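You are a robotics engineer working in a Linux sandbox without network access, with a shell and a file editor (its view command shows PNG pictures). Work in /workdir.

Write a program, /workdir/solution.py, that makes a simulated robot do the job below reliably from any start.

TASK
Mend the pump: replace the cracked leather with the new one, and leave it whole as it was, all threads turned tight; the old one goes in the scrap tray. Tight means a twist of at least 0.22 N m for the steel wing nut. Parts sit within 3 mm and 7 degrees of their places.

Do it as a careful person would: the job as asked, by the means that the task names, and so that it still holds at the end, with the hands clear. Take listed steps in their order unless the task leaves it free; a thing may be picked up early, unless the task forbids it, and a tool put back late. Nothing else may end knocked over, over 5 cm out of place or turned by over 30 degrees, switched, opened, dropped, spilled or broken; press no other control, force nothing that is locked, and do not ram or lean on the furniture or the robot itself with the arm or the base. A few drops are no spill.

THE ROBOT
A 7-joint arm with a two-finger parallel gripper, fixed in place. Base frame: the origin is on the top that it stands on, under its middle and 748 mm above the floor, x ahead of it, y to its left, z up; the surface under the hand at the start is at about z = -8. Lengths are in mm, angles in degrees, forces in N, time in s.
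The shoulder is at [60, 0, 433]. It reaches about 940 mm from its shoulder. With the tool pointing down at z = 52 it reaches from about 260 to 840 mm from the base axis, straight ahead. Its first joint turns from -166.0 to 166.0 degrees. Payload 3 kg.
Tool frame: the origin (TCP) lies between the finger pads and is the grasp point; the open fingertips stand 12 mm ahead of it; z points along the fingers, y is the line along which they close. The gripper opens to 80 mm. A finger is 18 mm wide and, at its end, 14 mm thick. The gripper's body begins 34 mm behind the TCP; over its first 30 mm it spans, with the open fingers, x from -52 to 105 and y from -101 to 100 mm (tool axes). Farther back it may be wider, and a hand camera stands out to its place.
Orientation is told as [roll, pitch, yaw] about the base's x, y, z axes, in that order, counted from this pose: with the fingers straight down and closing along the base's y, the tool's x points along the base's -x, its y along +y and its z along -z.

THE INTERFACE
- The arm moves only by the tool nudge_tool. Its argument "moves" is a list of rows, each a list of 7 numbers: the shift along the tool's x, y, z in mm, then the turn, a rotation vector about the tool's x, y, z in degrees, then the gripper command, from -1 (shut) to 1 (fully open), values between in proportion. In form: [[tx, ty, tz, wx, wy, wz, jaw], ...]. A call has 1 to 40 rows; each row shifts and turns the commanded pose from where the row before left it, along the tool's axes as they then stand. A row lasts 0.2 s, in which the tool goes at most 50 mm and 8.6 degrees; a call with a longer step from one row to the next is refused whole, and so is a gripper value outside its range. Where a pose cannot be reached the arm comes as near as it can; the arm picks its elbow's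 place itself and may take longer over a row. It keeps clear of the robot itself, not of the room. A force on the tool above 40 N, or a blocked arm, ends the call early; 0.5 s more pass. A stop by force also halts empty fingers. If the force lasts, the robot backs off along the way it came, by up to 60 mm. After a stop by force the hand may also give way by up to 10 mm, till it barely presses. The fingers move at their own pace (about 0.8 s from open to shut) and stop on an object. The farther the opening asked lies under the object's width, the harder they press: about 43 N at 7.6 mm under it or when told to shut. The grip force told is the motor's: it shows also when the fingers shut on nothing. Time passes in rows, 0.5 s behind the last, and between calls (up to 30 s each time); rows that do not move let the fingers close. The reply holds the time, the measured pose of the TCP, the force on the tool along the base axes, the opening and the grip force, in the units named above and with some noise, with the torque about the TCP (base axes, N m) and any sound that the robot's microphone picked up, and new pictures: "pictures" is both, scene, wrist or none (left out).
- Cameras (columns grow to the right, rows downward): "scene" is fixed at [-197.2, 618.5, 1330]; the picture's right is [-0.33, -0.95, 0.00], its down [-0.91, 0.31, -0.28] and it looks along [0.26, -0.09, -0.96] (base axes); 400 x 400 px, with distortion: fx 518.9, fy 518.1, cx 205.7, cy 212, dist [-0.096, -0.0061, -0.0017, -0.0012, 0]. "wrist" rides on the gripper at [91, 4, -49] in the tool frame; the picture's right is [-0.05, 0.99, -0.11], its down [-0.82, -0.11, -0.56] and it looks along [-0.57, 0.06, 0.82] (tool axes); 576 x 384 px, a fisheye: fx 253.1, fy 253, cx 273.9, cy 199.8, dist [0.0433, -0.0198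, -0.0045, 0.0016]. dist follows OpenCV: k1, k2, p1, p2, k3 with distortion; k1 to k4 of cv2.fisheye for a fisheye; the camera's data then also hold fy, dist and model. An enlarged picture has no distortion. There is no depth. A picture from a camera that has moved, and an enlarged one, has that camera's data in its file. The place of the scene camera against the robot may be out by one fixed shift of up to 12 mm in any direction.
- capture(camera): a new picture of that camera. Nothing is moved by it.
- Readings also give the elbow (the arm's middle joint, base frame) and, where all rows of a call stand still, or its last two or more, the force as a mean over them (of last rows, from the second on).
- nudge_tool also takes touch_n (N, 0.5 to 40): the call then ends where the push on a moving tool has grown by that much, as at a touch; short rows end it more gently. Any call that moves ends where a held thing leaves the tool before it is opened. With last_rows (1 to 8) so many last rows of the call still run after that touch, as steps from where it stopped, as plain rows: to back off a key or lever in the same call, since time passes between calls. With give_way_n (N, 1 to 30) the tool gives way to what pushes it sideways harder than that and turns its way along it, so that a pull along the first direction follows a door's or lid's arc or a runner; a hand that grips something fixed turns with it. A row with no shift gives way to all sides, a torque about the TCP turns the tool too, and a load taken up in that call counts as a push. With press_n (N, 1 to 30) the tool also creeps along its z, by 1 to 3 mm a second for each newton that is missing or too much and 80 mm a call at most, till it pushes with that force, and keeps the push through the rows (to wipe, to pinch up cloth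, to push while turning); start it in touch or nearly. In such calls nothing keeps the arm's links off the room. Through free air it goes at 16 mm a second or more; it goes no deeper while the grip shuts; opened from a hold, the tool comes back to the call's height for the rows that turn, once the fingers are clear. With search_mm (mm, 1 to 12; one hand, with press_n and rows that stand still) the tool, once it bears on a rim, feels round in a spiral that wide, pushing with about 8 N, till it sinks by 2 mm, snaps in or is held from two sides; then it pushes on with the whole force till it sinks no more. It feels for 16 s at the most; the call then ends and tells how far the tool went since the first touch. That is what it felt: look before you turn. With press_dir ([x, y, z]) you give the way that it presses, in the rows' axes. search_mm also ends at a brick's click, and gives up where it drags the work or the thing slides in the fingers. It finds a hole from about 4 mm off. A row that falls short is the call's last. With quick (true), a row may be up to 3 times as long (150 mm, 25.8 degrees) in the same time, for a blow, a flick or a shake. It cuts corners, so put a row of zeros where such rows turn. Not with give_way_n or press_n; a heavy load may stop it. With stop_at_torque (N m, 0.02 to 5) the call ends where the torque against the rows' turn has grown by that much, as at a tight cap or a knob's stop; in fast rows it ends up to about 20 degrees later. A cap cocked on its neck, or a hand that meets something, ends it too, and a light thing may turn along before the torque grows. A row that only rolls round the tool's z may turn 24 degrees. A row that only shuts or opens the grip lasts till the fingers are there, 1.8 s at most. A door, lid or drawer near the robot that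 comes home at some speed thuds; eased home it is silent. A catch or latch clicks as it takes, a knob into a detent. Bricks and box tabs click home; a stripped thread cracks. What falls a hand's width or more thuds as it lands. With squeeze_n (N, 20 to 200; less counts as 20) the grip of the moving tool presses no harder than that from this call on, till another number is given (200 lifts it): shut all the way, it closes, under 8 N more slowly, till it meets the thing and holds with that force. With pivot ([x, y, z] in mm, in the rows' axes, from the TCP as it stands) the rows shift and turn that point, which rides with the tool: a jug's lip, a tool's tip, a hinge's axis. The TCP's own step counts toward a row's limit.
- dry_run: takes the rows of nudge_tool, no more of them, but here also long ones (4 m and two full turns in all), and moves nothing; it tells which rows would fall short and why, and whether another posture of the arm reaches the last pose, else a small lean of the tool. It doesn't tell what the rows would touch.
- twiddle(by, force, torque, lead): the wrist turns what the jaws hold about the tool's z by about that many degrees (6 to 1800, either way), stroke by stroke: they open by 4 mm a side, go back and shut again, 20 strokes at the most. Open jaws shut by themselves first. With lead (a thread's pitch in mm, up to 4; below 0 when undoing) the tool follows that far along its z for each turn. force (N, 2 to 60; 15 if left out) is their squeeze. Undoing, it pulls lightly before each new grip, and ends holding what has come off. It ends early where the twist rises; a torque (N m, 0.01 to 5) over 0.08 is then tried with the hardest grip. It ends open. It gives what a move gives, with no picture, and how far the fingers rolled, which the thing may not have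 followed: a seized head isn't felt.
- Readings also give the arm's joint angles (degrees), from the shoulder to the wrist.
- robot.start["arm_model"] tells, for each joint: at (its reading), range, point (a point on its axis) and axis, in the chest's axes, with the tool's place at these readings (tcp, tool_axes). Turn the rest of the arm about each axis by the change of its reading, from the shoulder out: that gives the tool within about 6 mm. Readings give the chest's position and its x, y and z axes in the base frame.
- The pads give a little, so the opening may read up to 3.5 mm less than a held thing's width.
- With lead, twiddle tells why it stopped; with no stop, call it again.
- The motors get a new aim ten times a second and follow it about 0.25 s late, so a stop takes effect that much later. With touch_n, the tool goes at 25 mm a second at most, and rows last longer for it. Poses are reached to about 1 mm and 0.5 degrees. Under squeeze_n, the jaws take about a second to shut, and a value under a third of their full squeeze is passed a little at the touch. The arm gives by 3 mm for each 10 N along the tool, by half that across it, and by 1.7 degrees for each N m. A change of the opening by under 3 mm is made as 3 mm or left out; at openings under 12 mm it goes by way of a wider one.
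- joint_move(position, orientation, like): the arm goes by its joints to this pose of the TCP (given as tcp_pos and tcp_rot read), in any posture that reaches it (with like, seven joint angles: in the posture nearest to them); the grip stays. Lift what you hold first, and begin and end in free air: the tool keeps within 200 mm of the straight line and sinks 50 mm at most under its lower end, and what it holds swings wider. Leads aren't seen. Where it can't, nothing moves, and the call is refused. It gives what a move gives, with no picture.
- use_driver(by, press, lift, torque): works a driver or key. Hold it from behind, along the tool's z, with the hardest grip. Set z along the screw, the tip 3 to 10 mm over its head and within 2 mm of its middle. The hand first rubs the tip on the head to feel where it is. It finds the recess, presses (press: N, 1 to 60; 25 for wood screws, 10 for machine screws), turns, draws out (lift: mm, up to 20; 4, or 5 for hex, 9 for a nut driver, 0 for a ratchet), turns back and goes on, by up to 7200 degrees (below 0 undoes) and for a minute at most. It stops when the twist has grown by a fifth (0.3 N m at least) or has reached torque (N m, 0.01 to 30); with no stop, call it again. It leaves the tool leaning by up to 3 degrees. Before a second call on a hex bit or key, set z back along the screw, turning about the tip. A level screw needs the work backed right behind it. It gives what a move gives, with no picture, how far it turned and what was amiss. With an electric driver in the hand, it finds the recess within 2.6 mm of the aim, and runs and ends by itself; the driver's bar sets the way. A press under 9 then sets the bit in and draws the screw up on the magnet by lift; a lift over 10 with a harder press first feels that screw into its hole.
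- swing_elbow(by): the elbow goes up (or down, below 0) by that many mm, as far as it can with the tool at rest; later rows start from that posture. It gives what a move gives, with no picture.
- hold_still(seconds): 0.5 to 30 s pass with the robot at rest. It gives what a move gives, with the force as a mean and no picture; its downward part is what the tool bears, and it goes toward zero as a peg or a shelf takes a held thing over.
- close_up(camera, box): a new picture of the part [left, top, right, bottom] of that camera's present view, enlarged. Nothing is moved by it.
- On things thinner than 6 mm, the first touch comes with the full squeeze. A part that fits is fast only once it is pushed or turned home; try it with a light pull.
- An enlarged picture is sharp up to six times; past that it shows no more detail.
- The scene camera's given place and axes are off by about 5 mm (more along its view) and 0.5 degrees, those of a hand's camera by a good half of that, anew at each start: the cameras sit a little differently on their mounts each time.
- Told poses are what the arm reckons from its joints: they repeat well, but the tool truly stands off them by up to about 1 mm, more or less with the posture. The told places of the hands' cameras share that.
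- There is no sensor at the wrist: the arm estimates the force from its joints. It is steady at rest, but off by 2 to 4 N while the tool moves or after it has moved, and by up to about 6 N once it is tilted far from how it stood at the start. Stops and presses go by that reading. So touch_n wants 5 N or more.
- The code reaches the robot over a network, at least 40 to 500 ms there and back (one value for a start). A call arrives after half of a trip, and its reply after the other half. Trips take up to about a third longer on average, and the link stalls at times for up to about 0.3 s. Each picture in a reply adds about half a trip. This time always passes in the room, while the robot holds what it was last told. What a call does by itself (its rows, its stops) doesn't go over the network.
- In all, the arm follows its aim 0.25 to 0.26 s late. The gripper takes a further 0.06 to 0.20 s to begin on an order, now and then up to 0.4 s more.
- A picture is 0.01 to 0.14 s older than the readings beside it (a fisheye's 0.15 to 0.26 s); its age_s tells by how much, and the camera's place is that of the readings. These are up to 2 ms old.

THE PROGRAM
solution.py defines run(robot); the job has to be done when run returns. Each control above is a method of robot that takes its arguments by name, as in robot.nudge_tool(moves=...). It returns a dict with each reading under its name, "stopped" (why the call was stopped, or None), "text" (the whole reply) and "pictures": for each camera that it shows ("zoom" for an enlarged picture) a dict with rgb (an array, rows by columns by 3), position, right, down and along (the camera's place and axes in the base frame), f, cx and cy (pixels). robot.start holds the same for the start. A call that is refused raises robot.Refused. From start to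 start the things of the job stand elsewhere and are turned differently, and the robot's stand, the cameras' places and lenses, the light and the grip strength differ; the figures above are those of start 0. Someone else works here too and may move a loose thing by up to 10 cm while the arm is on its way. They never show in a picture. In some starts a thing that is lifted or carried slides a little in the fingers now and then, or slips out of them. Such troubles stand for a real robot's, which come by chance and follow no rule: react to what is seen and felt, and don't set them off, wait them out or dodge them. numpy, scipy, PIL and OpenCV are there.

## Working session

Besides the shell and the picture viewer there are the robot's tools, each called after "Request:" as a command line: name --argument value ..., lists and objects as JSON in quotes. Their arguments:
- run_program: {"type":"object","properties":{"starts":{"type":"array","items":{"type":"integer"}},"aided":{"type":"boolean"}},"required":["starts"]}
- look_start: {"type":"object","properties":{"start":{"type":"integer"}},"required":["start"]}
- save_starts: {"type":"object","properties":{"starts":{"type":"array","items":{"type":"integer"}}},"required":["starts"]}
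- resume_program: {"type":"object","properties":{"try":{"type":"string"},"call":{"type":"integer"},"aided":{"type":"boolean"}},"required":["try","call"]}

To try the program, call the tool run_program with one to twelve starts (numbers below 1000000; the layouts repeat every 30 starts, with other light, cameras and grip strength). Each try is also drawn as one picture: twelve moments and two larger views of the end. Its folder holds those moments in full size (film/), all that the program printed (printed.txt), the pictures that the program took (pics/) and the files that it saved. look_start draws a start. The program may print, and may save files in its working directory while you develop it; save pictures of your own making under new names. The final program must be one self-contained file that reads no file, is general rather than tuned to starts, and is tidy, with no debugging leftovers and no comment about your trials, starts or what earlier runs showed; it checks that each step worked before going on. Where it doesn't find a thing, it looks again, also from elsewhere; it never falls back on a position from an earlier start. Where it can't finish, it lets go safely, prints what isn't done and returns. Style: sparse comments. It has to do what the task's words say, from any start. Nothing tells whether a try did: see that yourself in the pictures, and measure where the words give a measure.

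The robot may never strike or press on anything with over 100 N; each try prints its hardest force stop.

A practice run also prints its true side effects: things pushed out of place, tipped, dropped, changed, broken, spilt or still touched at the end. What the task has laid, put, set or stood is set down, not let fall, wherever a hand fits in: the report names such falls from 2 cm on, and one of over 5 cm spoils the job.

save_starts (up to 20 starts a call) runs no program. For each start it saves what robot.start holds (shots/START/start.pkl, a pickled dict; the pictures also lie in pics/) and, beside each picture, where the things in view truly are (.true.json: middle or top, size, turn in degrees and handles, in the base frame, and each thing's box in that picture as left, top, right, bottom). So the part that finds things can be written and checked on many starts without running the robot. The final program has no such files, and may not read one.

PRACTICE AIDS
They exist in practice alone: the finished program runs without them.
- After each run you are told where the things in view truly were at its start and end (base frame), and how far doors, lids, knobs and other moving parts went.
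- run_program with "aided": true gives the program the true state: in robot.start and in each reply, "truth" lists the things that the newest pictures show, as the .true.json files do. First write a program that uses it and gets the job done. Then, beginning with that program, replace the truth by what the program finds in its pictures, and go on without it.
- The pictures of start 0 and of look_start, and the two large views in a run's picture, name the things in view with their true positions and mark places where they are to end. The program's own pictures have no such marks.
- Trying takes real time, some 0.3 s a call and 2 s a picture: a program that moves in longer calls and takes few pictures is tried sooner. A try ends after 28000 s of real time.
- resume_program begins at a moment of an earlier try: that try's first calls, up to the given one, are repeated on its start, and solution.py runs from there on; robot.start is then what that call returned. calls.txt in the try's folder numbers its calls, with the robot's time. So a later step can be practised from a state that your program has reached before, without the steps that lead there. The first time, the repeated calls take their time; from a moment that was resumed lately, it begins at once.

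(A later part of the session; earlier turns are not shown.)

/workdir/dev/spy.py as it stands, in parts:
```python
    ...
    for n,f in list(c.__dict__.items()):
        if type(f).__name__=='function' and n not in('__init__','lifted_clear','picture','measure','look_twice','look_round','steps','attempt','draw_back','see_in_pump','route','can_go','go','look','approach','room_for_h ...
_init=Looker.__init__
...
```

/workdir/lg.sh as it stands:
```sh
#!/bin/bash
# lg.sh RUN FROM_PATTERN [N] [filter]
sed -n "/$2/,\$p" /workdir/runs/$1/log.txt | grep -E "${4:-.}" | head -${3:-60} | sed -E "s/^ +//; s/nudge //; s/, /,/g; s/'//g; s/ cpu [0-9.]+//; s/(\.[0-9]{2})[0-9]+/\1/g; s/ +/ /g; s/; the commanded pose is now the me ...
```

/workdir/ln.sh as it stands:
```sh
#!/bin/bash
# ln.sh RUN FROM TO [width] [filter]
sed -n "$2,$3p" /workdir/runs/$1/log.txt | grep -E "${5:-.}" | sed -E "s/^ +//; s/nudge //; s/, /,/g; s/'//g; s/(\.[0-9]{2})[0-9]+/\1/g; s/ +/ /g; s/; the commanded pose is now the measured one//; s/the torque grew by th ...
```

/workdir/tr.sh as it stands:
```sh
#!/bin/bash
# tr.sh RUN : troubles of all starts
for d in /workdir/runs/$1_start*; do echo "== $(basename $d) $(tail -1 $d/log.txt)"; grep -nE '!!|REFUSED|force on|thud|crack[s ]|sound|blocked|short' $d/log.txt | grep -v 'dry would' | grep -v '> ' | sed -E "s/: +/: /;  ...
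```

Request:
run_program --starts '[133,134,135,137,138,139,140,141,142,143,144,145]' --aided true

```text
start 133: the program ran to its end; ended at 1265 s after 834 calls; force stops 0; side effects: none; picture: runs/037_start133/film.png
truly, at the start (base frame, mm): hand pump foot middle [174.0, 468.0, 64.0], turned -121.0 degrees; new leather middle [-49.0, 272.0, 12.0], turned -131.0 degrees; brass pump barrel middle [162.0, 475.0, 74.0], turned -121.0 degrees; blue pump head middle [147.0, 485.0, 137.0], turned -121.0 degrees; steel wing nut middle [192.0, 523.0, 134.0], turned -121.0 degrees; steel wing nut middle [133.0, 427.0, 134.0], turned -121.0 degrees; scrap top [335.0, 631.0, -3.0], turned -152.0 degrees; hand pump leaflet middle [457.0, 352.0, 126.0], turned -141.0 degrees
truly, at the end (base frame, mm): hand pump foot middle [174.0, 468.0, 64.0], turned -121.0 degrees; brass pump barrel middle [162.0, 476.0, 74.0], turned -121.0 degrees; blue pump head middle [147.0, 485.0, 137.0], turned -121.0 degrees; steel wing nut middle [191.0, 523.0, 133.0], turned 20.0 degrees; steel wing nut middle [133.0, 428.0, 134.0], turned -37.0 degrees; cracked leather middle [337.0, 630.0, 8.0], turned -121.0 degrees; scrap top [335.0, 631.0, -3.0], turned -152.0 degrees; scrap tray middle [335.0, 631.0, 7.0], turned -152.0 degrees; hand pump leaflet middle [457.0, 352.0, 126.0], turned -141.0 degrees
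The pump is mended: new leather in, both wing nuts tight, the cracked leather in the scrap tray.

start 134: the program ran to its end; ended at 2122 s after 1101 calls; force stops 0; side effects: none; picture: runs/037_start134/film.png
truly, at the start (base frame, mm): hand pump foot middle [164.0, 481.0, 63.0], turned -127.0 degrees; new leather middle [-41.0, 289.0, 13.0], turned -127.0 degrees; brass pump barrel middle [153.0, 489.0, 73.0], turned -127.0 degrees; blue pump head middle [139.0, 500.0, 134.0], turned -127.0 degrees; steel wing nut middle [186.0, 533.0, 131.0], turned -127.0 degrees; steel wing nut middle [120.0, 446.0, 131.0], turned -127.0 degrees; scrap top [321.0, 681.0, -2.0], turned -126.0 degrees; hand pump leaflet middle [363.0, 326.0, 127.0], turned -143.0 degrees
truly, at the end (base frame, mm): hand pump foot middle [164.0, 481.0, 63.0], turned -127.0 degrees; brass pump barrel middle [153.0, 490.0, 73.0], turned -127.0 degrees; blue pump head middle [139.0, 500.0, 134.0], turned -127.0 degrees; steel wing nut middle [186.0, 533.0, 130.0], turned -143.0 degrees; steel wing nut middle [120.0, 446.0, 130.0], turned -27.0 degrees; cracked leather middle [322.0, 682.0, 8.0], turned -127.0 degrees; scrap top [321.0, 681.0, -2.0], turned -126.0 degrees; hand pump leaflet middle [363.0, 326.0, 127.0], turned -143.0 degrees; scrap tray middle [321.0, 681.0, 8.0], turned -126.0 degrees
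The pump is mended: new leather in, both wing nuts tight, the cracked leather in the scrap tray.

start 135: the program ran to its end; ended at 1821 s after 1088 calls; force stops 0; side effects: none; picture: runs/037_start135/film.png
truly, at the start (base frame, mm): hand pump foot middle [219.0, 465.0, 70.0], turned -134.0 degrees; new leather middle [-21.0, 285.0, 15.0], turned -136.0 degrees; brass pump barrel middle [209.0, 475.0, 80.0], turned -134.0 degrees; blue pump head middle [195.0, 488.0, 146.0], turned -134.0 degrees; steel wing nut middle [249.0, 518.0, 142.0], turned -134.0 degrees; steel wing nut middle [168.0, 432.0, 142.0], turned -134.0 degrees; scrap top [362.0, 639.0, -1.0], turned -145.0 degrees; hand pump leaflet middle [375.0, 323.0, 127.0], turned -139.0 degrees; spares board middle [-21.0, 285.0, 0.0], turned -136.0 degrees
truly, at the end (base frame, mm): hand pump foot middle [219.0, 465.0, 70.0], turned -134.0 degrees; brass pump barrel middle [209.0, 475.0, 80.0], turned 98.0 degrees; blue pump head middle [196.0, 489.0, 146.0], turned -134.0 degrees; steel wing nut middle [249.0, 517.0, 141.0], turned 22.0 degrees; steel wing nut middle [168.0, 432.0, 142.0], turned 27.0 degrees; cracked leather middle [364.0, 640.0, 10.0], turned -133.0 degrees; scrap top [362.0, 639.0, -1.0], turned -145.0 degrees; hand pump leaflet middle [375.0, 323.0, 127.0], turned -139.0 degrees; scrap tray middle [362.0, 639.0, 10.0], turned -145.0 degrees
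The pump is mended: new leather in, both wing nuts tight, the cracked leather in the scrap tray.

start 137: the program ran to its end; ended at 1635 s after 983 calls; force stops 0; side effects: none; picture: runs/037_start137/film.png
truly, at the start (base frame, mm): hand pump foot middle [218.0, 372.0, 76.0], turned -84.0 degrees; new leather middle [216.0, 56.0, 20.0], turned -86.0 degrees; brass pump barrel middle [204.0, 371.0, 86.0], turned -84.0 degrees; blue pump head middle [185.0, 369.0, 154.0], turned -84.0 degrees; steel wing nut middle [197.0, 431.0, 150.0], turned -84.0 degrees; steel wing nut middle [210.0, 311.0, 150.0], turned -84.0 degrees; scrap top [158.0, 568.0, 3.0], turned -67.0 degrees; scrap tray middle [158.0, 568.0, 13.0], turned -67.0 degrees
truly, at the end (base frame, mm): hand pump foot middle [218.0, 372.0, 76.0], turned -84.0 degrees; brass pump barrel middle [203.0, 371.0, 86.0], turned -84.0 degrees; blue pump head middle [185.0, 370.0, 154.0], turned -84.0 degrees; steel wing nut middle [197.0, 431.0, 149.0], turned -39.0 degrees; steel wing nut middle [210.0, 311.0, 150.0], turned -4.0 degrees; cracked leather middle [159.0, 569.0, 15.0], turned -83.0 degrees; scrap top [158.0, 568.0, 3.0], turned -67.0 degrees; scrap tray middle [158.0, 568.0, 13.0], turned -67.0 degrees; hand pump leaflet middle [450.0, 260.0, 132.0], turned -77.0 degrees
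truly, parts that move: brown mailer left front ear turns from 90 (shut) to 0 (open) degrees: -0 at the start, -0 to -0 on the way, -0 at the end; corn mill crank turns from 0 (shut) to 360 (open) degrees: -0 at the start, -0 to -0 on the way, -0 at the end
The pump is mended: new leather in, both wing nuts tight, the cracked leather in the scrap tray.

start 138: the program ran to its end; ended at 1550 s after 939 calls; force stops 0; side effects: none; picture: runs/037_start138/film.png
truly, at the start (base frame, mm): hand pump foot middle [248.0, 418.0, 65.0], turned -135.0 degrees; new leather middle [-20.0, 262.0, 15.0], turned -133.0 degrees; brass pump barrel middle [239.0, 428.0, 75.0], turned -135.0 degrees; blue pump head middle [226.0, 440.0, 138.0], turned -135.0 degrees; steel wing nut middle [278.0, 467.0, 134.0], turned -135.0 degrees; steel wing nut middle [199.0, 389.0, 134.0], turned -135.0 degrees; scrap top [341.0, 608.0, -1.0], turned -108.0 degrees; hand pump leaflet middle [387.0, 246.0, 127.0], turned -140.0 degrees
truly, at the end (base frame, mm): hand pump foot middle [248.0, 418.0, 65.0], turned -135.0 degrees; brass pump barrel middle [239.0, 429.0, 75.0], turned -136.0 degrees; blue pump head middle [227.0, 441.0, 138.0], turned -136.0 degrees; steel wing nut middle [278.0, 467.0, 134.0], turned 110.0 degrees; steel wing nut middle [199.0, 389.0, 134.0], turned -178.0 degrees; cracked leather middle [342.0, 607.0, 9.0], turned -135.0 degrees; scrap top [341.0, 608.0, -1.0], turned -108.0 degrees; hand pump leaflet middle [387.0, 246.0, 127.0], turned -140.0 degrees; scrap tray middle [341.0, 608.0, 9.0], turned -108.0 degrees
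The pump is mended: new leather in, both wing nuts tight, the cracked leather in the scrap tray.

start 139: the program ran to its end; ended at 1297 s after 838 calls; force stops 0; side effects: none; picture: runs/037_start139/film.png
truly, at the start (base frame, mm): hand pump foot middle [185.0, 448.0, 70.0], turned -118.0 degrees; new leather middle [-74.0, 257.0, 12.0], turned -129.0 degrees; brass pump barrel middle [172.0, 455.0, 81.0], turned -118.0 degrees; blue pump head middle [155.0, 464.0, 149.0], turned -118.0 degrees; steel wing nut middle [200.0, 509.0, 146.0], turned -118.0 degrees; steel wing nut middle [143.0, 401.0, 146.0], turned -118.0 degrees; scrap top [296.0, 644.0, -4.0], turned -106.0 degrees; hand pump leaflet middle [344.0, 287.0, 124.0], turned -131.0 degrees; scrap tray middle [296.0, 644.0, 5.0], turned -106.0 degrees
truly, at the end (base frame, mm): hand pump foot middle [185.0, 448.0, 70.0], turned -118.0 degrees; brass pump barrel middle [171.0, 455.0, 80.0], turned -118.0 degrees; blue pump head middle [155.0, 464.0, 149.0], turned -118.0 degrees; steel wing nut middle [200.0, 509.0, 145.0], turned 12.0 degrees; steel wing nut middle [143.0, 401.0, 145.0], turned 104.0 degrees; cracked leather middle [296.0, 642.0, 7.0], turned -118.0 degrees; scrap top [296.0, 644.0, -4.0], turned -106.0 degrees; hand pump leaflet middle [344.0, 287.0, 124.0], turned -131.0 degrees; scrap tray middle [296.0, 644.0, 5.0], turned -106.0 degrees
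The pump is mended: new leather in, both wing nuts tight, the cracked leather in the scrap tray.

start 140: the program ran to its end; ended at 1678 s after 953 calls; force stops 0; side effects: none; picture: runs/037_start140/film.png
truly, at the start (base frame, mm): hand pump foot middle [240.0, 438.0, 77.0], turned -125.0 degrees; new leather middle [-10.0, 243.0, 19.0], turned -132.0 degrees; brass pump barrel middle [228.0, 447.0, 88.0], turned -125.0 degrees; blue pump head middle [212.0, 458.0, 158.0], turned -125.0 degrees; steel wing nut middle [264.0, 498.0, 154.0], turned -125.0 degrees; steel wing nut middle [192.0, 396.0, 154.0], turned -125.0 degrees; scrap top [389.0, 610.0, 2.0], turned -124.0 degrees; hand pump leaflet middle [406.0, 296.0, 131.0], turned -131.0 degrees; spares board middle [-10.0, 243.0, 3.0], turned -132.0 degrees
truly, at the end (base frame, mm): hand pump foot middle [241.0, 438.0, 77.0], turned -126.0 degrees; brass pump barrel middle [228.0, 445.0, 88.0], turned -126.0 degrees; blue pump head middle [213.0, 457.0, 158.0], turned -126.0 degrees; steel wing nut middle [265.0, 497.0, 154.0], turned 146.0 degrees; steel wing nut middle [192.0, 396.0, 154.0], turned 126.0 degrees; cracked leather middle [390.0, 609.0, 14.0], turned -125.0 degrees; scrap top [389.0, 610.0, 2.0], turned -124.0 degrees; hand pump leaflet middle [406.0, 296.0, 131.0], turned -131.0 degrees; scrap tray middle [389.0, 610.0, 13.0], turned -124.0 degrees
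The pump is mended: new leather in, both wing nuts tight, the cracked leather in the scrap tray.

start 141: the program ran to its end; ended at 1463 s after 841 calls; force stops 0; side effects: none; picture: runs/037_start141/film.png
truly, at the start (base frame, mm): hand pump foot middle [182.0, -441.0, 76.0], turned 102.0 degrees; new leather middle [255.0, -147.0, 18.0], turned 87.0 degrees; brass pump barrel middle [197.0, -438.0, 87.0], turned 102.0 degrees; blue pump head middle [217.0, -434.0, 157.0], turned 102.0 degrees; steel wing nut middle [210.0, -499.0, 153.0], turned 102.0 degrees; steel wing nut middle [184.0, -376.0, 153.0], turned 102.0 degrees; scrap top [218.0, -660.0, 0.0], turned 54.0 degrees; spares board middle [255.0, -147.0, 1.0], turned 87.0 degrees
truly, at the end (base frame, mm): hand pump foot middle [183.0, -441.0, 76.0], turned 102.0 degrees; brass pump barrel middle [198.0, -439.0, 87.0], turned 102.0 degrees; blue pump head middle [217.0, -435.0, 157.0], turned 101.0 degrees; steel wing nut middle [210.0, -499.0, 152.0], turned 136.0 degrees; steel wing nut middle [185.0, -376.0, 153.0], turned 45.0 degrees; cracked leather middle [216.0, -660.0, 12.0], turned 102.0 degrees; scrap top [218.0, -660.0, 0.0], turned 54.0 degrees; scrap tray middle [218.0, -660.0, 9.0], turned 54.0 degrees; hand pump leaflet middle [-54.0, -346.0, 129.0], turned 84.0 degrees
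The pump is mended: new leather in, both wing nuts tight, the cracked leather in the scrap tray.

start 142: the program ran to its end; ended at 1905 s after 1047 calls; force stops 0; side effects: none; picture: runs/037_start142/film.png
truly, at the start (base frame, mm): hand pump foot middle [474.0, 148.0, 69.0], turned -143.0 degrees; new leather middle [234.0, -32.0, 13.0], turned -135.0 degrees; brass pump barrel middle [465.0, 160.0, 80.0], turned -143.0 degrees; blue pump head middle [454.0, 175.0, 147.0], turned -143.0 degrees; steel wing nut middle [513.0, 196.0, 143.0], turned -143.0 degrees; steel wing nut middle [417.0, 123.0, 143.0], turned -143.0 degrees; scrap top [615.0, 317.0, -3.0], turned -126.0 degrees; scrap tray middle [615.0, 317.0, 6.0], turned -126.0 degrees
truly, at the end (base frame, mm): hand pump foot middle [474.0, 148.0, 69.0], turned -143.0 degrees; brass pump barrel middle [465.0, 160.0, 80.0], turned -143.0 degrees; blue pump head middle [454.0, 175.0, 147.0], turned -142.0 degrees; steel wing nut middle [513.0, 196.0, 142.0], turned -59.0 degrees; steel wing nut middle [417.0, 123.0, 143.0], turned 156.0 degrees; cracked leather middle [615.0, 316.0, 8.0], turned -143.0 degrees; scrap top [615.0, 317.0, -3.0], turned -126.0 degrees; scrap tray middle [615.0, 317.0, 6.0], turned -126.0 degrees; hand pump leaflet middle [609.0, -71.0, 125.0], turned -147.0 degrees
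The pump is mended: new leather in, both wing nuts tight, the cracked leather in the scrap tray.

start 143: the program ran to its end; ended at 1420 s after 870 calls; force stops 0; side effects: none; picture: runs/037_start143/film.png
truly, at the start (base frame, mm): hand pump foot middle [165.0, 463.0, 67.0], turned -145.0 degrees; new leather middle [-76.0, 265.0, 12.0], turned -138.0 degrees; brass pump barrel middle [157.0, 475.0, 77.0], turned -145.0 degrees; blue pump head middle [146.0, 490.0, 143.0], turned -145.0 degrees; steel wing nut middle [205.0, 509.0, 139.0], turned -145.0 degrees; steel wing nut middle [109.0, 441.0, 139.0], turned -145.0 degrees; scrap top [292.0, 651.0, -4.0], turned -131.0 degrees; spares board middle [-76.0, 265.0, -3.0], turned -138.0 degrees
truly, at the end (base frame, mm): hand pump foot middle [165.0, 463.0, 67.0], turned -145.0 degrees; brass pump barrel middle [157.0, 476.0, 77.0], turned -145.0 degrees; blue pump head middle [146.0, 491.0, 143.0], turned -145.0 degrees; steel wing nut middle [205.0, 509.0, 138.0], turned -72.0 degrees; steel wing nut middle [109.0, 441.0, 139.0], turned -144.0 degrees; cracked leather middle [292.0, 651.0, 7.0], turned -145.0 degrees; scrap top [292.0, 651.0, -4.0], turned -131.0 degrees; hand pump leaflet middle [363.0, 304.0, 125.0], turned -122.0 degrees; scrap tray middle [292.0, 651.0, 6.0], turned -131.0 degrees
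The pump is mended: new leather in, both wing nuts tight, the cracked leather in the scrap tray.

start 144: the program ran to its end; ended at 780 s after 377 calls; force stops 0; side effects: none; picture: runs/037_start144/film.png
truly, at the start (base frame, mm): hand pump foot middle [220.0, 434.0, 67.0], turned -135.0 degrees; new leather middle [-27.0, 240.0, 16.0], turned -124.0 degrees; brass pump barrel middle [210.0, 444.0, 77.0], turned -135.0 degrees; blue pump head middle [198.0, 456.0, 141.0], turned -135.0 degrees; steel wing nut middle [250.0, 484.0, 137.0], turned -135.0 degrees; steel wing nut middle [171.0, 403.0, 137.0], turned -135.0 degrees; scrap top [311.0, 645.0, 0.0], turned -127.0 degrees; hand pump leaflet middle [398.0, 325.0, 128.0], turned -134.0 degrees
truly, at the end (base frame, mm): hand pump foot middle [220.0, 434.0, 67.0], turned -134.0 degrees; new leather middle [-68.0, 370.0, 6.0], turned -124.0 degrees; brass pump barrel middle [91.0, 655.0, 34.0], turned -119.0 degrees; blue pump head middle [16.0, 535.0, 33.0], turned -111.0 degrees; steel wing nut middle [166.0, 627.0, 6.0], turned 74.0 degrees; steel wing nut middle [121.0, 582.0, 6.0], turned 78.0 degrees; cracked leather middle [311.0, 644.0, 10.0], turned -134.0 degrees; scrap top [311.0, 645.0, 0.0], turned -127.0 degrees; spares board middle [-27.0, 240.0, 0.0], turned -124.0 degrees
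Stopped: there is no room for the new leather. Not done: fit the new leather; fit the barrel; fit the pump's head; put on the first wing nut; run down the first wing nut; put on the second wing nut; run down the second wing nut; tighten the second wing nut; tighten the first wing nut; check the second wing nut; take the hand away.

start 145: the program ran to its end; ended at 1274 s after 752 calls; force stops 0; side effects: none; picture: runs/037_start145/film.png
truly, at the start (base frame, mm): hand pump foot middle [298.0, 456.0, 67.0], turned -139.0 degrees; new leather middle [43.0, 246.0, 16.0], turned -141.0 degrees; brass pump barrel middle [289.0, 466.0, 77.0], turned -139.0 degrees; blue pump head middle [278.0, 480.0, 139.0], turned -139.0 degrees; steel wing nut middle [331.0, 502.0, 135.0], turned -139.0 degrees; steel wing nut middle [247.0, 430.0, 135.0], turned -139.0 degrees; scrap top [463.0, 585.0, 1.0], turned -145.0 degrees; hand pump leaflet middle [389.0, 219.0, 130.0], turned -126.0 degrees; spares board middle [43.0, 246.0, 2.0], turned -141.0 degrees
truly, at the end (base frame, mm): hand pump foot middle [298.0, 456.0, 67.0], turned -139.0 degrees; new leather middle [273.0, 587.0, 10.0], turned -157.0 degrees; brass pump barrel middle [133.0, 671.0, 35.0], turned -119.0 degrees; blue pump head middle [90.0, 504.0, 34.0], turned -116.0 degrees; steel wing nut middle [164.0, 597.0, 8.0], turned 81.0 degrees; steel wing nut middle [224.0, 611.0, 8.0], turned 68.0 degrees; cracked leather middle [461.0, 584.0, 12.0], turned -139.0 degrees; scrap top [463.0, 585.0, 1.0], turned -145.0 degrees; scrap tray middle [463.0, 585.0, 10.0], turned -145.0 degrees; hand pump leaflet middle [389.0, 219.0, 130.0], turned -126.0 degrees
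Stopped: there is no room for the new leather. Not done: fit the new leather; fit the barrel; fit the pump's head; put on the first wing nut; run down the first wing nut; put on the second wing nut; run down the second wing nut; tighten the second wing nut; tighten the first wing nut; check the second wing nut; take the hand away.
```

```bash
cd /workdir; ./tr.sh 037 150 6; for n in 144 145 134; do echo "-- $n"; ./lg.sh 037_start$n 'fit_part new' 40 'LOC|>|!!|dry|=' 140; done
```

```text
== 037_start133 END real 1404 cpu 67 clock 1265 calls 834
615: # 406 joint_move REFUSED it found no way there; nothing moved
753: !! Lost the first wing nut is not where it should be
== 037_start134 END real 2082 cpu 78 clock 2122 calls 1101
922: !! Trouble the fingers miss the new leather
934: !! Lost the new leather is not where it should be
== 037_start135 END real 1969 cpu 81 clock 1821 calls 1088
870: !! Lost the barrel is not where it should be
== 037_start137 END real 1714 cpu 72 clock 1635 calls 983
571: !! Lost the second wing nut is not where it should be
784: # 524 17  t 897.8 [261.1,71.2,80.6] [0.4,-0.1,179.3] F [-0.3,1.0,-0.4] Tz -0.01 o 30.0 g 0.0 out of reach,approached as far as the arm can: row 1
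785: !! Trouble the arm does not reach
788: # 525 11  t 899.8 [310.6,87.9,151.7] [0.1,-0.2,179.4] F [0.4,-0.3,-0.9] Tz -0.15 o 30.0 g 0.0 out of reach,approached as far as the arm can: row 
789: !! Trouble the arm does not reach
== 037_start138 END real 1684 cpu 62 clock 1550 calls 939
== 037_start139 END real 1437 cpu 58 clock 1297 calls 838
630: # 416 joint_move REFUSED it found no way there; nothing moved
636: # 419 joint_move REFUSED it found no way there; nothing moved
642: # 422 joint_move REFUSED it found no way there; nothing moved
648: # 425 joint_move REFUSED it found no way there; nothing moved
654: # 428 joint_move REFUSED it found no way there; nothing moved
== 037_start140 END real 1811 cpu 66 clock 1678 calls 953
764: # 508 4  t 916.6 [87.9,471.8,27.9] [0.3,-27.1,71.6] F [1.6,0.8,-0.7] Tz 0.06 o 30.2 g 0.1 out of reach,approached as far as the arm can: row 1 (r
767: # 510 11  t 919.6 [88.3,470.0,224.0] [0.2,-8.7,71.8] F [1.7,0.0,-0.6] Tz 0.03 o 30.2 g 0.1 out of reach,approached as far as the arm can: row 8 (
== 037_start141 END real 1516 cpu 59 clock 1463 calls 841
== 037_start142 END real 1986 cpu 70 clock 1905 calls 1047
== 037_start143 END real 1538 cpu 61 clock 1420 calls 870
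625: # 412 joint_move REFUSED it found no way there; nothing moved
632: # 415 joint_move REFUSED it found no way there; nothing moved
638: # 418 joint_move REFUSED it found no way there; nothing moved
644: # 421 joint_move REFUSED it found no way there; nothing moved
650: # 424 joint_move REFUSED it found no way there; nothing moved
== 037_start144 END real 875 cpu 49 clock 780 calls 377
551: !! Trouble there is no room for the new leather
556: !! Trouble there is no room for the new leather
561: !! Trouble there is no room for the new leather
566: !! Trouble there is no room for the new leather
571: !! Trouble there is no room for the new leather
576: !! Trouble there is no room for the new leather
== 037_start145 END real 1321 cpu 83 clock 1274 calls 752
702: !! Trouble the hand was stopped on its way
709: !! Lost the new leather is not where it should be
820: # 528 3  t 912.5 [282.9,596.8,59.8] [3.8,48.1,113.8] F [-1.9,-0.3,2.5] Tz 0.24 o 46.6 g 0.1 out of reach,approached as far as the arm can: row 3 
821: # 529 1 {touch_n: 8} t 913.4 [283.1,596.8,59.7] [3.8,48.1,113.8] F [-1.6,-0.4,2.2] Tz 0.2 o 46.6 g 0.1 out of reach,approached as far as the arm 
822: # 530 2 {touch_n: 8} t 914.5 [283.6,596.3,58.5] [3.2,48.4,113.4] F [-0.9,-0.9,1.0] Tz 0.24 o 46.6 g 0.1 out of reach,approached as far as the arm
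827: # 535 4  t 920.9 [282.0,597.1,61.2] [3.3,48.4,113.4] F [1.1,-1.0,0.3] Tz 0.17 o 47.0 g 0.0 out of reach,approached as far as the arm can: row 1 (
-- 144
> fit_part new leather
> fetch new leather
> rise
> size_up new leather
> visit 250 0
LOC 39 LEATHER moved [ 0.2 -0.5 0. ] [348] sup 0.72 err [ 0.2 -0.5 -0.3] yaw -10.5 tilt 0.0/0
> see_cut
= True
= True
> any_grip new leather
> way_is_free new leather
= 32.0
> rise
= plain 18 [-2.5 -1.8 22.1]
> take new leather
LOC 40 LEATHER moved [-0. -0.8 0. ] [353] sup 0.68 err [ 0.2 -1.3 -0.3] yaw 0.5 tilt 0.0/0
> lift 8 15
= True
> park
!! Trouble there is no room for the new leather
> recover
> rise
> park
!! Trouble there is no room for the new leather
> recover
> rise
> park
!! Trouble there is no room for the new leather
> recover
> rise
> park
!! Trouble there is no room for the new leather
> recover
> rise
> park
!! Trouble there is no room for the new leather
> recover
> rise
> park
!! Trouble there is no room for the new leather
-- 145
> fit_part new leather
> fetch new leather
> rise
> size_up new leather
> visit 250 0
LOC 45 LEATHER moved [-0.4 -1.5 0. ] [417] sup 0.69 err [ 1. -0.1 1.6] yaw 1.4 tilt 0.0/0
> see_cut
= True
= True
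> any_grip new leather
> way_is_free new leather
= 32.0
> rise
# 420 dry would fall short: row 12 (row 12: the arm would meet the robots body; short by 4.0 mm and 0.0 degrees; no clear posture reaches th
> way_is_free new leather
= 32.0
# 421 dry would fall short: row 12 (row 12: the arm would meet the robots body; short by 5.0 mm and 0.0 degrees; no clear posture reaches th
> way_is_free new leather
= 32.0
# 422 dry would fall short: row 12 (row 12: the arm would meet the robots body; short by 8.0 mm and 0.0 degrees; no clear posture reaches th
> way_is_free new leather
= 32.0
# 423 dry would fall short: row 12 (row 12: the arm would meet the robots body; short by 9.0 mm and 0.0 degrees; no clear posture reaches th
> way_is_free new leather
= 32.0
= plain 17 [-2.1 -2.4 22.2]
> take new leather
LOC 46 LEATHER moved [ 0.1 1.3 -0. ] [427] sup 0.77 err [1.1 1.2 1.6] yaw 0.4 tilt 0.0/0
> lift 8 15
= True
> park
> set_down
> see_load
LOC 47 PINCHED_LEATHER held [ 8.5 0.1 21.6] [435] sup 0.63 err [ 0.9 -0.3 0.4] yaw 49.4 tilt 2.7/3
= True
> lower
= -2.01
> let_go -1.7
LOC 48 LEATHER moved [ 0.2 -0.4 -0. ] [443] sup 0.69 err [ 1.9 -0.5 0.7] yaw 1.3 tilt 0.0/0
> rise
-- 134
> fit_part new leather
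> fetch new leather
> rise
> size_up new leather
> visit 250 0
LOC 57 LEATHER moved [ 0.3 -1.5 -0. ] [554] sup 0.79 err [ 0.3 -0.8 0.9] yaw -0.2 tilt 0.0/0
> see_cut
= True
= True
> way_is_free new leather
= 32.0
> rise
# 557 dry would fall short: row 5 (row 5: the arm would meet the robots body; short by 17.0 mm and 0.0 degrees; another posture of the arm r
> way_is_free new leather
= 32.0
# 558 dry would fall short: row 5 (row 5: the arm would meet the robots body; short by 19.0 mm and 0.0 degrees; another posture of the arm r
> way_is_free new leather
= 32.0
# 559 dry would fall short: row 5 (row 5: the arm would meet the robots body; short by 19.0 mm and 1.0 degrees; another posture of the arm r
> any_grip new leather
> way_is_free new leather
= 32.0
# 560 dry would fall short: row 5 (row 5: the arm would meet the robots body; short by 19.0 mm and 0.0 degrees; another posture of the arm r
> way_is_free new leather
= 32.0
# 561 dry would fall short: row 5 (row 5: the arm would meet the robots body; short by 17.0 mm and 0.0 degrees; another posture of the arm r
> way_is_free new leather
= 32.0
# 562 dry would fall short: row 5 (row 5: the arm would meet the robots body; short by 19.0 mm and 1.0 degrees; another posture of the arm r
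> way_is_free new leather
= 32.0
# 563 dry would fall short: row 5 (row 5: the arm would meet the robots body; short by 19.0 mm and 1.0 degrees; another posture of the arm r
> way_is_free new leather
= 32.0
# 564 dry would fall short: row 5,6,7,8 (row 5: the arm would meet the robots body; short by 19.0 mm and 0.0 degrees; another posture of the
> way_is_free new leather
= 32.0
# 565 dry would fall short: row 5,6,7,8 (row 5: the arm would meet the robots body; short by 17.0 mm and 0.0 degrees; another posture of the
> way_is_free new leather
= 32.0
```

```bash
cd /workdir && sed -i "s/'is_handy','first_in_reach'/'is_handy','way_is_free','first_in_reach'/" dev/spy.py; ./ln.sh 037_start145 660 712 230 '#|LOC|!!|> (fetch|park|take|insert)'
```

```text
> park
# 434 23 t 766.6 [180.9,653.4,51.0] [-0.3,-27.3,133.5] F [-0.4,1.0,-1.0] Tz 0.22 o 14.4 g 30.4 j-1,64,25
LOC 47 PINCHED_LEATHER held [ 8.5 0.1 21.6] [435] sup 0.63 err [ 0.9 -0.3 0.4] yaw 49.4 tilt 2.7/3 cpu 0.1
# 436 1 t 768.0 [181.9,652.5,41.9] [-0.2,-27.3,133.6] F [0.2,-0.2,-0.3] Tz 0.24 o 14.4 g 30.1 j0,65,24
# 437 1 {touch_n: 8} t 769.2 [182.3,652.9,30.0] [-0.2,-27.3,133.5] F [0.3,1.0,1.0] Tz 0.04 o 14.4 g 30.0 j0,65,24
# 438 12 {touch_n: 6} t 772.4 [182.7,652.8,20.4] [-0.2,-27.3,133.5] F [-0.3,2.0,1.5] Tz 0.28 o 14.4 g 30.1 touch j0,65,23
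# 439 1 t 773.5 [181.8,653.2,20.4] [-0.2,-27.3,133.5] F [-0.1,2.1,0.8] Tz 0.27 o 18.2 g 0.1 j0,65,23
# 440 1 t 774.4 [183.3,651.3,23.5] [-0.2,-27.3,133.5] F [-0.1,2.9,-1.1] Tz 0.4 o 18.2 g 0.0 j0,65,23
# 441 1 t 775.6 [183.2,651.4,23.4] [-0.2,-27.3,133.5] F [-0.1,2.9,-0.9] Tz 0.38 o 28.3 g 0.0 j0,65,23
# 442 4 t 777.1 [190.9,642.5,66.2] [-0.2,-27.3,133.5] F [0.2,0.6,-1.3] Tz 0.12 o 28.3 g 0.1 j0,63,25
LOC 48 LEATHER moved [ 0.2 -0.4 -0. ] [443] sup 0.69 err [ 1.9 -0.5 0.7] yaw 1.3 tilt 0.0/0 cpu 0.1
# 444 9 t 780.1 [187.7,627.0,308.6] [0.1,0.0,133.0] F [-0.5,0.7,0.6] Tz -0.07 o 28.3 g 0.0 j-32,18,53
# 445 joint 0 t 781.9 [187.9,627.1,307.8] [0.1,0.3,133.3] F [0.0,0.6,1.2] Tz 0.15 o 28.3 g 0.1 j0,0,51
# 447 6 t 784.1 [171.4,667.5,190.7] [0.0,-0.2,133.4] F [-0.9,0.5,0.7] Tz 0.02 o 28.3 g 0.1 j1,0,42
LOC 49 LEATHER moved [-0.7 0.2 0. ] [448] sup 0.77 err [ 1.2 -0.3 0.7] yaw 1.3 tilt 0.0/0 cpu 0.1
> take new leather
# 450 1 t 785.9 [171.6,667.4,191.0] [0.0,-0.2,133.3] F [-1.0,0.4,0.7] Tz 0.03 o 28.3 g 0.2 j1,0,42
# 451 6 t 787.8 [180.0,655.6,67.2] [0.0,-0.1,127.3] F [0.8,1.1,2.3] Tz 0.25 o 28.3 g 0.0 j0,1,32
LOC 50 LEATHER moved [ 0. -0.3 -0. ] [452] sup 0.75 err [ 1.2 -0.6 0.7] yaw 1.3 tilt 0.0/0 cpu 0.0
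# 453 1 t 789.2 [180.0,655.5,67.2] [0.0,-0.1,127.3] F [0.7,1.1,2.3] Tz 0.23 o 28.3 g 0.1 j0,1,32
# 454 1 {touch_n: 8} t 790.7 [179.9,654.6,46.0] [0.0,-0.1,127.3] F [-0.2,1.4,3.0] Tz 0.17 o 28.3 g 0.1 j0,0,31
# 455 1 {touch_n: 8} t 792.5 [180.2,654.6,22.1] [0.0,-0.1,127.3] F [-0.8,0.4,3.2] Tz 0.24 o 28.3 g 0.0 j0,0,29
# 456 1 {squeeze_n: 60} t 793.6 [180.2,654.6,21.8] [0.0,-0.1,127.3] F [-0.8,0.4,3.2] Tz 0.25 o 14.4 g 29.8 j0,0,29
# 457 4 {touch_n: 15} t 795.1 [180.1,654.2,29.6] [0.0,-0.1,127.3] F [-0.1,1.1,-1.1] Tz 0.14 o 14.4 g 30.0 j0,0,30
> insert
# 458 19 t 799.0 [279.8,494.6,124.9] [0.1,0.1,-117.3] F [0.1,0.5,0.4] Tz -0.12 o 0.0 g 22.2 stopped in row 16: the held thing left the tool j21,-29,24
!! Trouble the hand was stopped on its way
# 459 1 t 800.5 [279.8,494.5,124.8] [0.1,0.1,-117.2] F [0.2,0.6,-0.2] Tz -0.01 o 4.1 g 0.1 j21,-29,24
# 460 1 t 801.5 [280.2,494.4,128.8] [0.1,0.1,-117.3] F [1.0,-0.9,-0.4] Tz -0.05 o 4.1 g 0.1 j21,-29,25
# 461 1 t 802.8 [280.1,494.5,128.7] [0.1,0.1,-117.3] F [1.0,-0.9,-0.4] Tz -0.05 o 28.1 g 0.0 j21,-29,25
# 462 4 t 804.4 [279.6,494.7,173.5] [0.1,0.1,-117.2] F [1.1,1.6,-0.8] Tz 0.13 o 28.1 g 0.1 j26,-25,29
!! Lost the new leather is not where it should be
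# 463 6 t 806.3 [279.9,494.2,308.4] [0.1,0.1,-117.3] F [-1.4,1.0,-0.3] Tz 0.12 o 28.1 g 0.0 j38,-9,44
```

```bash
cd /workdir && ./ln.sh 037_start134 790 1400 170 'LOC|!!|> (fetch|park|take|insert|any_grip|seek)|plain|ODD' | head -50; grep -c 'dry would' runs/037_start134/log.txt; ./ln.sh 037_start134 905 925 200 '#'
```

```text
LOC 53 TRAY moved [ 3. 2.9 -0. ] [540] sup 0.30 err [ 0.8 -0.1 0.5] yaw -179.6 tilt 0.0/0 cpu 0.8
LOC 54 PINCHED_LEATHER held [ 2. 0.2 22.8] [542] sup 0.59 err [ 0.6 -2.1 0.2] yaw -139.5 tilt 1.7/0 cpu 0.1
LOC 55 PINCHED_LEATHER held [ 0. 0. 23.7] [542] sup 0.54 err [ 0.6 -0.5 -0.7] yaw -139.5 tilt 0.2/0 cpu 0.0
LOC 56 LEATHER moved [-0.7 -0.8 -0. ] [550] sup 0.63 err [-0.5 -1.1 0.9] yaw -0.2 tilt 0.0/0 cpu 0.1
> fetch new leather
LOC 57 LEATHER moved [ 0.3 -1.5 -0. ] [554] sup 0.79 err [ 0.3 -0.8 0.9] yaw -0.2 tilt 0.0/0 cpu 0.1
> any_grip new leather
= plain 17 [-1.1 -0.8 24. ]
> take new leather
LOC 58 LEATHER moved [ 0. 1. -0.] [575] sup 0.76 err [0.3 0.2 0.9] yaw 0.8 tilt 0.0/0 cpu 0.0
> park
LOC 59 PINCHED_LEATHER held [ 3.4 0.1 22.9] [583] sup 0.71 err [0.3 1. 0. ] yaw 36.3 tilt 0.8/0 cpu 0.1
LOC 60 LEATHER moved [-0.5 -0.2 -0. ] [591] sup 0.62 err [ 0.6 -0.1 0.9] yaw 0.5 tilt 0.0/0 cpu 0.1
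LOC 61 LEATHER moved [-0.1 -0.9 0. ] [595] sup 0.77 err [ 0.5 -1.1 0.9] yaw 0.5 tilt 0.0/0 cpu 0.1
> take new leather
LOC 62 LEATHER moved [-0.1 0.8 -0. ] [599] sup 0.74 err [ 0.4 -0.3 0.9] yaw 0.5 tilt 0.0/0 cpu 0.0
!! Trouble the fingers miss the new leather
> fetch new leather
LOC 63 LEATHER moved [-1. 12.1 0. ] [612] sup 0.09 err [65.4 10.8 0.9] yaw 10.5 tilt 0.0/0 cpu 0.1
!! Lost the new leather is not where it should be
> seek new leather
LOC 64 LEATHER moved [ 2.9 0.1 -4.7] [625,628] sup 0.65 err [-0.1 -0.9 0.3] yaw 146.6 tilt 0.0/0 cpu 0.3
LOC 65 LEATHER moved [-2.1 -7.9 -4.8] [625,628] sup 0.32 err [-2.3 -1.9 7.5] yaw -62.3 tilt 24.2/0 cpu 9.0
LOC 66 LEATHER held [ 0.1 0.1 -9.6] [631,634] sup 0.75 err [-0. -0.8 1. ] yaw 145.4 tilt 0.2/0 cpu 0.6
LOC 67 LEATHER held [ -0. -0. -10.3] [631,634] sup 0.76 err [-0. -0.8 1. ] yaw 144.3 tilt 0.2/0 cpu 0.6
LOC 68 LEATHER held [ -0. -0. -10.3] [631,634] sup 0.76 err [-0. -0.8 0.9] yaw 142.0 tilt 0.3/0 cpu 0.5
LOC 69 LEATHER held [ -0.1 -0.1 -10.3] [631] sup 0.73 err [-0.1 -0.8 1. ] yaw 141.6 tilt 0.2/0 cpu 0.0
LOC 70 LEATHER held [ 0.1 -0. -10.2] [634] sup 0.73 err [ 0.1 -0.8 1.1] yaw 141.8 tilt 0.2/0 cpu 0.1
> fetch new leather
LOC 71 LEATHER moved [ 0. -0.2 0. ] [638] sup 0.74 err [ 0. -1. 0.9] yaw 142.0 tilt 0.3/0 cpu 0.1
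> take new leather
LOC 72 LEATHER moved [ 0.6 0.1 -0. ] [642] sup 0.75 err [ 0.6 -0.8 0.9] yaw 0.0 tilt 0.3/0 cpu 0.0
> insert
LOC 73 FOOT moved [0.5 0.5 0. ] [649] sup 0.52 err [-0.4 0.4 0.7] yaw -0.2 tilt 0.0/0 cpu 0.2
LOC 74 PINCHED_LEATHER held [ 0.2 0.2 23. ] [650] sup 0.65 err [ 0.7 -0.3 0.9] yaw -41.4 tilt 0.5/0 cpu 0.1
LOC 75 PINCHED_LEATHER held [-0. 0. 23.1] [650] sup 0.61 err [ 0.5 -0.2 0.8] yaw -41.4 tilt 0.4/0 cpu 0.0
LOC 76 FOOT moved [ 0.3 -0.2 -0. ] [658,661] sup 0.52 err [-0.6 -0.1 0.7] yaw -0.1 tilt 0.0/0 cpu 0.4
LOC 77 LEATHER moved [-1.1 -0.3 -0.2] [659,662] sup 0.77 err [-0.7 -0.1 0.2] yaw 1.0 tilt 0.0/0 cpu 0.1
> fetch barrel
LOC 78 BARREL moved [-0.4 0.6 -0. ] [666] sup 0.54 err [ 0.1 -0.3 0.1] yaw 0.2 tilt 0.0/0 cpu 0.1
> take barrel
LOC 79 BARREL moved [ 0.5 -0.6 -0. ] [671] sup 0.58 err [ 0.6 -0.8 0.1] yaw 0.2 tilt 0.0/0 cpu 0.1
> insert
LOC 80 FOOT moved [ 0.6 -0.2 -0. ] [678] sup 0.51 err [-0. -0.3 0.7] yaw 0.0 tilt 0.0/0 cpu 0.2
LOC 81 BARREL held [-1.1 0.3 68.1] [679] sup 0.63 err [ 0.4 0.1 -0.8] yaw -138.2 tilt 0.4/0 cpu 0.1
LOC 82 BARREL held [-0. 0. 67.5] [679] sup 0.54 err [ 0.7 -0.9 -0.2] yaw -138.2 tilt 0.2/0 cpu 0.0
LOC 83 FOOT moved [-0.1 0.1 -0. ] [687,690] sup 0.46 err [-0.7 -0. 0.7] yaw -0.0 tilt 0.0/0 cpu 0.5
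LOC 84 BARREL moved [-0.1 0.8 -0.6] [688,691] sup 0.59 err [-0.5 -0.4 -0.3] yaw -0.0 tilt 0.0/0 cpu 0.1
> fetch pumps head
LOC 85 HEAD moved [-0.4 0.4 0. ] [695] sup 0.62 err [-0.3 -0.5 0.2] yaw -0.4 tilt 0.0/0 cpu 0.2
15
# 597 1 t 1177.3 [-5.8,490.4,185.9] [0.2,0.0,-102.9] F [-0.1,0.8,-1.6] Tz 0.07 o 28.3 g 0.1 j-4,2,24
# 598 6 t 1179.4 [-1.6,504.1,62.9] [-0.3,0.0,-96.6] F [1.9,0.4,0.3] Tz 0.0 o 28.3 g 0.1 j0,3,11
# 600 1 t 1181.2 [-1.1,505.6,62.6] [-0.3,0.0,-96.7] F [1.9,0.1,0.2] Tz 0.04 o 28.3 g 0.0 j0,3,11
# 601 1 {touch_n: 8} t 1183.0 [-1.2,505.1,42.7] [-0.3,0.0,-96.7] F [0.6,2.5,-1.7] Tz 0.23 o 28.3 g 0.0 j0,2,10
# 602 1 {touch_n: 8} t 1184.9 [-0.5,504.5,17.5] [0.1,0.2,-96.2] F [0.9,2.4,-1.6] Tz 0.1 o 28.3 g 0.1 j-1,4,7
# 603 1 {squeeze_n: 60} t 1186.5 [-0.6,504.5,17.6] [0.4,-0.2,-96.2] F [1.3,2.7,-2.0] Tz 0.11 o 0.0 g 18.6 j-1,4,8
# 604 1 t 1187.8 [-0.6,504.5,17.5] [0.4,-0.2,-96.2] F [1.3,2.7,-2.0] Tz 0.11 o 4.0 g 0.0 j-1,4,8
# 605 1 t 1189.0 [-0.7,504.7,21.5] [0.4,-0.2,-96.2] F [2.0,1.6,-1.8] Tz -0.12 o 4.0 g 0.1 j-1,4,8
# 606 1 t 1190.3 [-0.7,504.8,21.4] [0.4,-0.2,-96.2] F [2.0,1.5,-1.7] Tz -0.12 o 28.0 g 0.0 j-1,4,8
# 607 4 t 1192.0 [-0.9,503.9,66.8] [0.4,-0.1,-96.2] F [-0.1,1.3,-1.7] Tz -0.16 o 28.0 g 0.2 j-1,2,12
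# 608 9 t 1194.7 [0.5,503.6,305.0] [-0.1,0.1,-96.2] F [1.4,0.3,0.5] Tz -0.09 o 28.0 g 0.1 j-2,0,41
```

```bash
cd /workdir && ./ln.sh 037_start145 712 1500 170 'LOC|!!|> (fetch|park|take|insert|any_grip|seek)|plain|ODD|reach' | grep -v 'no room' | cut -c1-150 | awk 'NR>8' | head -70
```

```text
> fetch new leather
LOC 58 LEATHER moved [ 0.1 -0.3 0.1] [489] sup 0.60 err [ 2. -1.3 2.1] yaw -94.0 tilt 134.6/134 cpu 0.1
LOC 59 LEATHER moved [-0.5 0.6 -0.4] [489,492] sup 0.62 err [ 1.5 -0.8 1.7] yaw -92.5 tilt 134.7/134 cpu 0.2
> any_grip new leather
> any_grip barrel
= plain 47 [ 0. 0. 72.3]
> take barrel
LOC 60 BARREL moved [ 0.4 -0.5 -0. ] [498] sup 0.56 err [ 1.3 -1. 1.2] yaw -0.8 tilt 0.0/0 cpu 0.1
> park new leather
LOC 61 BARREL held [-0.1 -0.1 69.5] [506] sup 0.67 err [ 2.1 -0.7 -0.4] yaw 113.5 tilt 0.2/0 cpu 0.1
LOC 62 BARREL held [-0. -0. 69.4] [506] sup 0.66 err [ 2. -0.6 -0.4] yaw 113.5 tilt 0.1/0 cpu 0.0
LOC 63 BARREL moved [-0.5 0.3 -0. ] [514] sup 0.49 err [ 1.4 -0.5 1.2] yaw -0.5 tilt 0.0/0 cpu 0.1
LOC 64 LEATHER moved [-0.4 -0.4 0.6] [518] sup 0.70 err [ 1.1 -1.1 2.4] yaw -78.3 tilt 134.3/134 cpu 0.1
LOC 65 LEATHER moved [ 0.5 -0. -1.6] [518,521] sup 0.58 err [ 1.6 -1.2 0.7] yaw -91.8 tilt 134.7/134 cpu 0.2
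> any_grip new leather
= ODD 36 [-6.6 -2.7 6.2]
> take new leather
LOC 66 LEATHER moved [0.5 0.3 1.1] [527] sup 0.62 err [ 2. -0.8 1.9] yaw -105.2 tilt 134.0/134 cpu 0.1
# 528 3 t 912.5 [282.9,596.8,59.8] [3.8,48.1,113.8] F [-1.9,-0.3,2.5] Tz 0.24 o 46.6 g 0.1 out of reach,approached as far as the arm can: row 3 (row 3
# 529 1 {touch_n: 8} t 913.4 [283.1,596.8,59.7] [3.8,48.1,113.8] F [-1.6,-0.4,2.2] Tz 0.2 o 46.6 g 0.1 out of reach,approached as far as the arm can: 
# 530 2 {touch_n: 8} t 914.5 [283.6,596.3,58.5] [3.2,48.4,113.4] F [-0.9,-0.9,1.0] Tz 0.24 o 46.6 g 0.1 out of reach,approached as far as the arm can:
# 535 4 t 920.9 [282.0,597.1,61.2] [3.3,48.4,113.4] F [1.1,-1.0,0.3] Tz 0.17 o 47.0 g 0.0 out of reach,approached as far as the arm can: row 1 (row 1:
!! Trouble the fingers miss the new leather
> fetch new leather
LOC 67 LEATHER moved [-0. -0.7 0.3] [541] sup 0.63 err [ 2. -1.4 2.1] yaw -92.5 tilt 134.4/134 cpu 0.1
LOC 68 LEATHER moved [-0.2 0.2 -0.3] [541,544] sup 0.60 err [ 1.9 -1.3 1.7] yaw -84.4 tilt 135.1/134 cpu 0.2
> any_grip new leather
= ODD 36 [ 3.2 -2.4 6.9]
> take new leather
LOC 69 LEATHER moved [-0.1 -0.8 -0.7] [549] sup 0.79 err [ 1.6 -2. 1.2] yaw -97.6 tilt 133.8/134 cpu 0.1
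!! Trouble the hand does not get down to the new leather
> fetch new leather
LOC 70 LEATHER moved [-0.2 0.8 1.1] [558] sup 0.71 err [ 1.4 -1.2 2.2] yaw -84.3 tilt 134.3/134 cpu 0.1
LOC 71 LEATHER moved [ 0.1 0.2 -0.9] [558,561] sup 0.54 err [ 1.5 -1. 1.3] yaw -67.5 tilt 134.5/134 cpu 0.2
> any_grip new leather
= ODD 42 [-1.6 1.8 0.9]
> take new leather
LOC 72 LEATHER moved [ 1.8 -0.8 1.2] [567] sup 0.61 err [ 3.3 -1.7 2.5] yaw -79.9 tilt 134.6/134 cpu 0.1
> park
!! Trouble the arm does not reach
> park
LOC 73 PINCHED_LEATHER held [ 3. -0. 12.] [578] sup 0.16 err [ 3.8 -0.4 2.3] yaw -0.2 tilt 129.7/90 cpu 0.1
LOC 74 LEATHER moved [-13.3 0.3 1.4] [585] sup 0.65 err [ 2.4 -0.5 2. ] yaw -13.5 tilt 134.4/134 cpu 1.5
> fetch new leather
LOC 75 LEATHER moved [-0.7 -0.2 1.2] [589] sup 0.67 err [ 1.8 -0.6 3.1] yaw -28.6 tilt 135.0/134 cpu 0.1
LOC 76 LEATHER moved [-0.5 0.3 -1.4] [589,592] sup 0.67 err [ 1.3 -0.3 1.6] yaw -41.3 tilt 135.3/134 cpu 0.2
> any_grip new leather
= ODD 47 [-0.3 2.2 0.8]
> take new leather
LOC 77 LEATHER moved [1.1 2.1 1.2] [597] sup 0.78 err [2.7 1.9 2.6] yaw -26.8 tilt 136.9/134 cpu 0.1
> park
LOC 78 PINCHED_LEATHER held [2.8 0.4 3.8] [605] sup 0.65 err [ 0.4 -2.9 2.3] yaw 76.3 tilt 130.4/136 cpu 0.1
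LOC 79 LEATHER moved [-5.1 3.8 -0.9] [613] sup 0.58 err [-0.1 -0.3 0.6] yaw -44.7 tilt 133.6/134 cpu 1.3
LOC 80 LEATHER moved [0.1 0.9 0.8] [618] sup 0.61 err [ 0.3 -0.4 1.1] yaw -31.9 tilt 136.2/134 cpu 0.1
LOC 81 LEATHER moved [ 0.2 0. -0.3] [618,621] sup 0.63 err [ 0.8 -0.4 1. ] yaw -12.1 tilt 134.7/134 cpu 0.2
> any_grip new leather
# 623 dry would fall short: row 8,9,11 (row 8: the arm is stretched; short by 29.0 mm and 5.0 degrees; no clear posture reaches the last pose from her
# 624 dry would fall short: row 8,9,11 (row 8: the arm is stretched; short by 29.0 mm and 5.0 degrees; no clear posture reaches the last pose from her
# 625 dry would fall short: row 8,9,11 (row 8: the arm is stretched; short by 29.0 mm and 5.0 degrees; no clear posture reaches the last pose from her
# 626 dry would fall short: row 9,11 (row 9: the arm is stretched; short by 33.0 mm and 5.0 degrees; no clear posture reaches the last pose from here;
# 627 dry would fall short: row 9,11 (row 9: the arm is stretched; short by 33.0 mm and 5.0 degrees; no clear posture reaches the last pose from here;
# 628 dry would fall short: row 9,11 (row 9: the arm is stretched; short by 33.0 mm and 5.0 degrees; no clear posture reaches the last pose from here;
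# 629 dry would fall short: row 9,11 (row 9: the arm is stretched; short by 33.0 mm and 5.0 degrees; no clear posture reaches the last pose from here;
= ODD 47 [-2.2 0.6 0.8]
> take new leather
LOC 82 LEATHER moved [-1.6 -1.4 1.6] [633] sup 0.75 err [-1. -1.9 2.4] yaw -0.1 tilt 136.5/134 cpu 0.1
> park
LOC 83 PINCHED_LEATHER held [3. 0.2 3.3] [641] sup 0.69 err [-0.6 -1.9 2.2] yaw 30.0 tilt 123.7/134 cpu 0.1
LOC 84 LEATHER moved [-0.9 -0.4 -1.2] [649] sup 0.61 err [-0.8 -1.9 2.8] yaw -18.3 tilt 125.3/134 cpu 1.4
LOC 85 LEATHER moved [0.8 0.6 1.2] [653] sup 0.61 err [-0.1 -1.6 3.7] yaw 11.7 tilt 127.7/134 cpu 0.1
```

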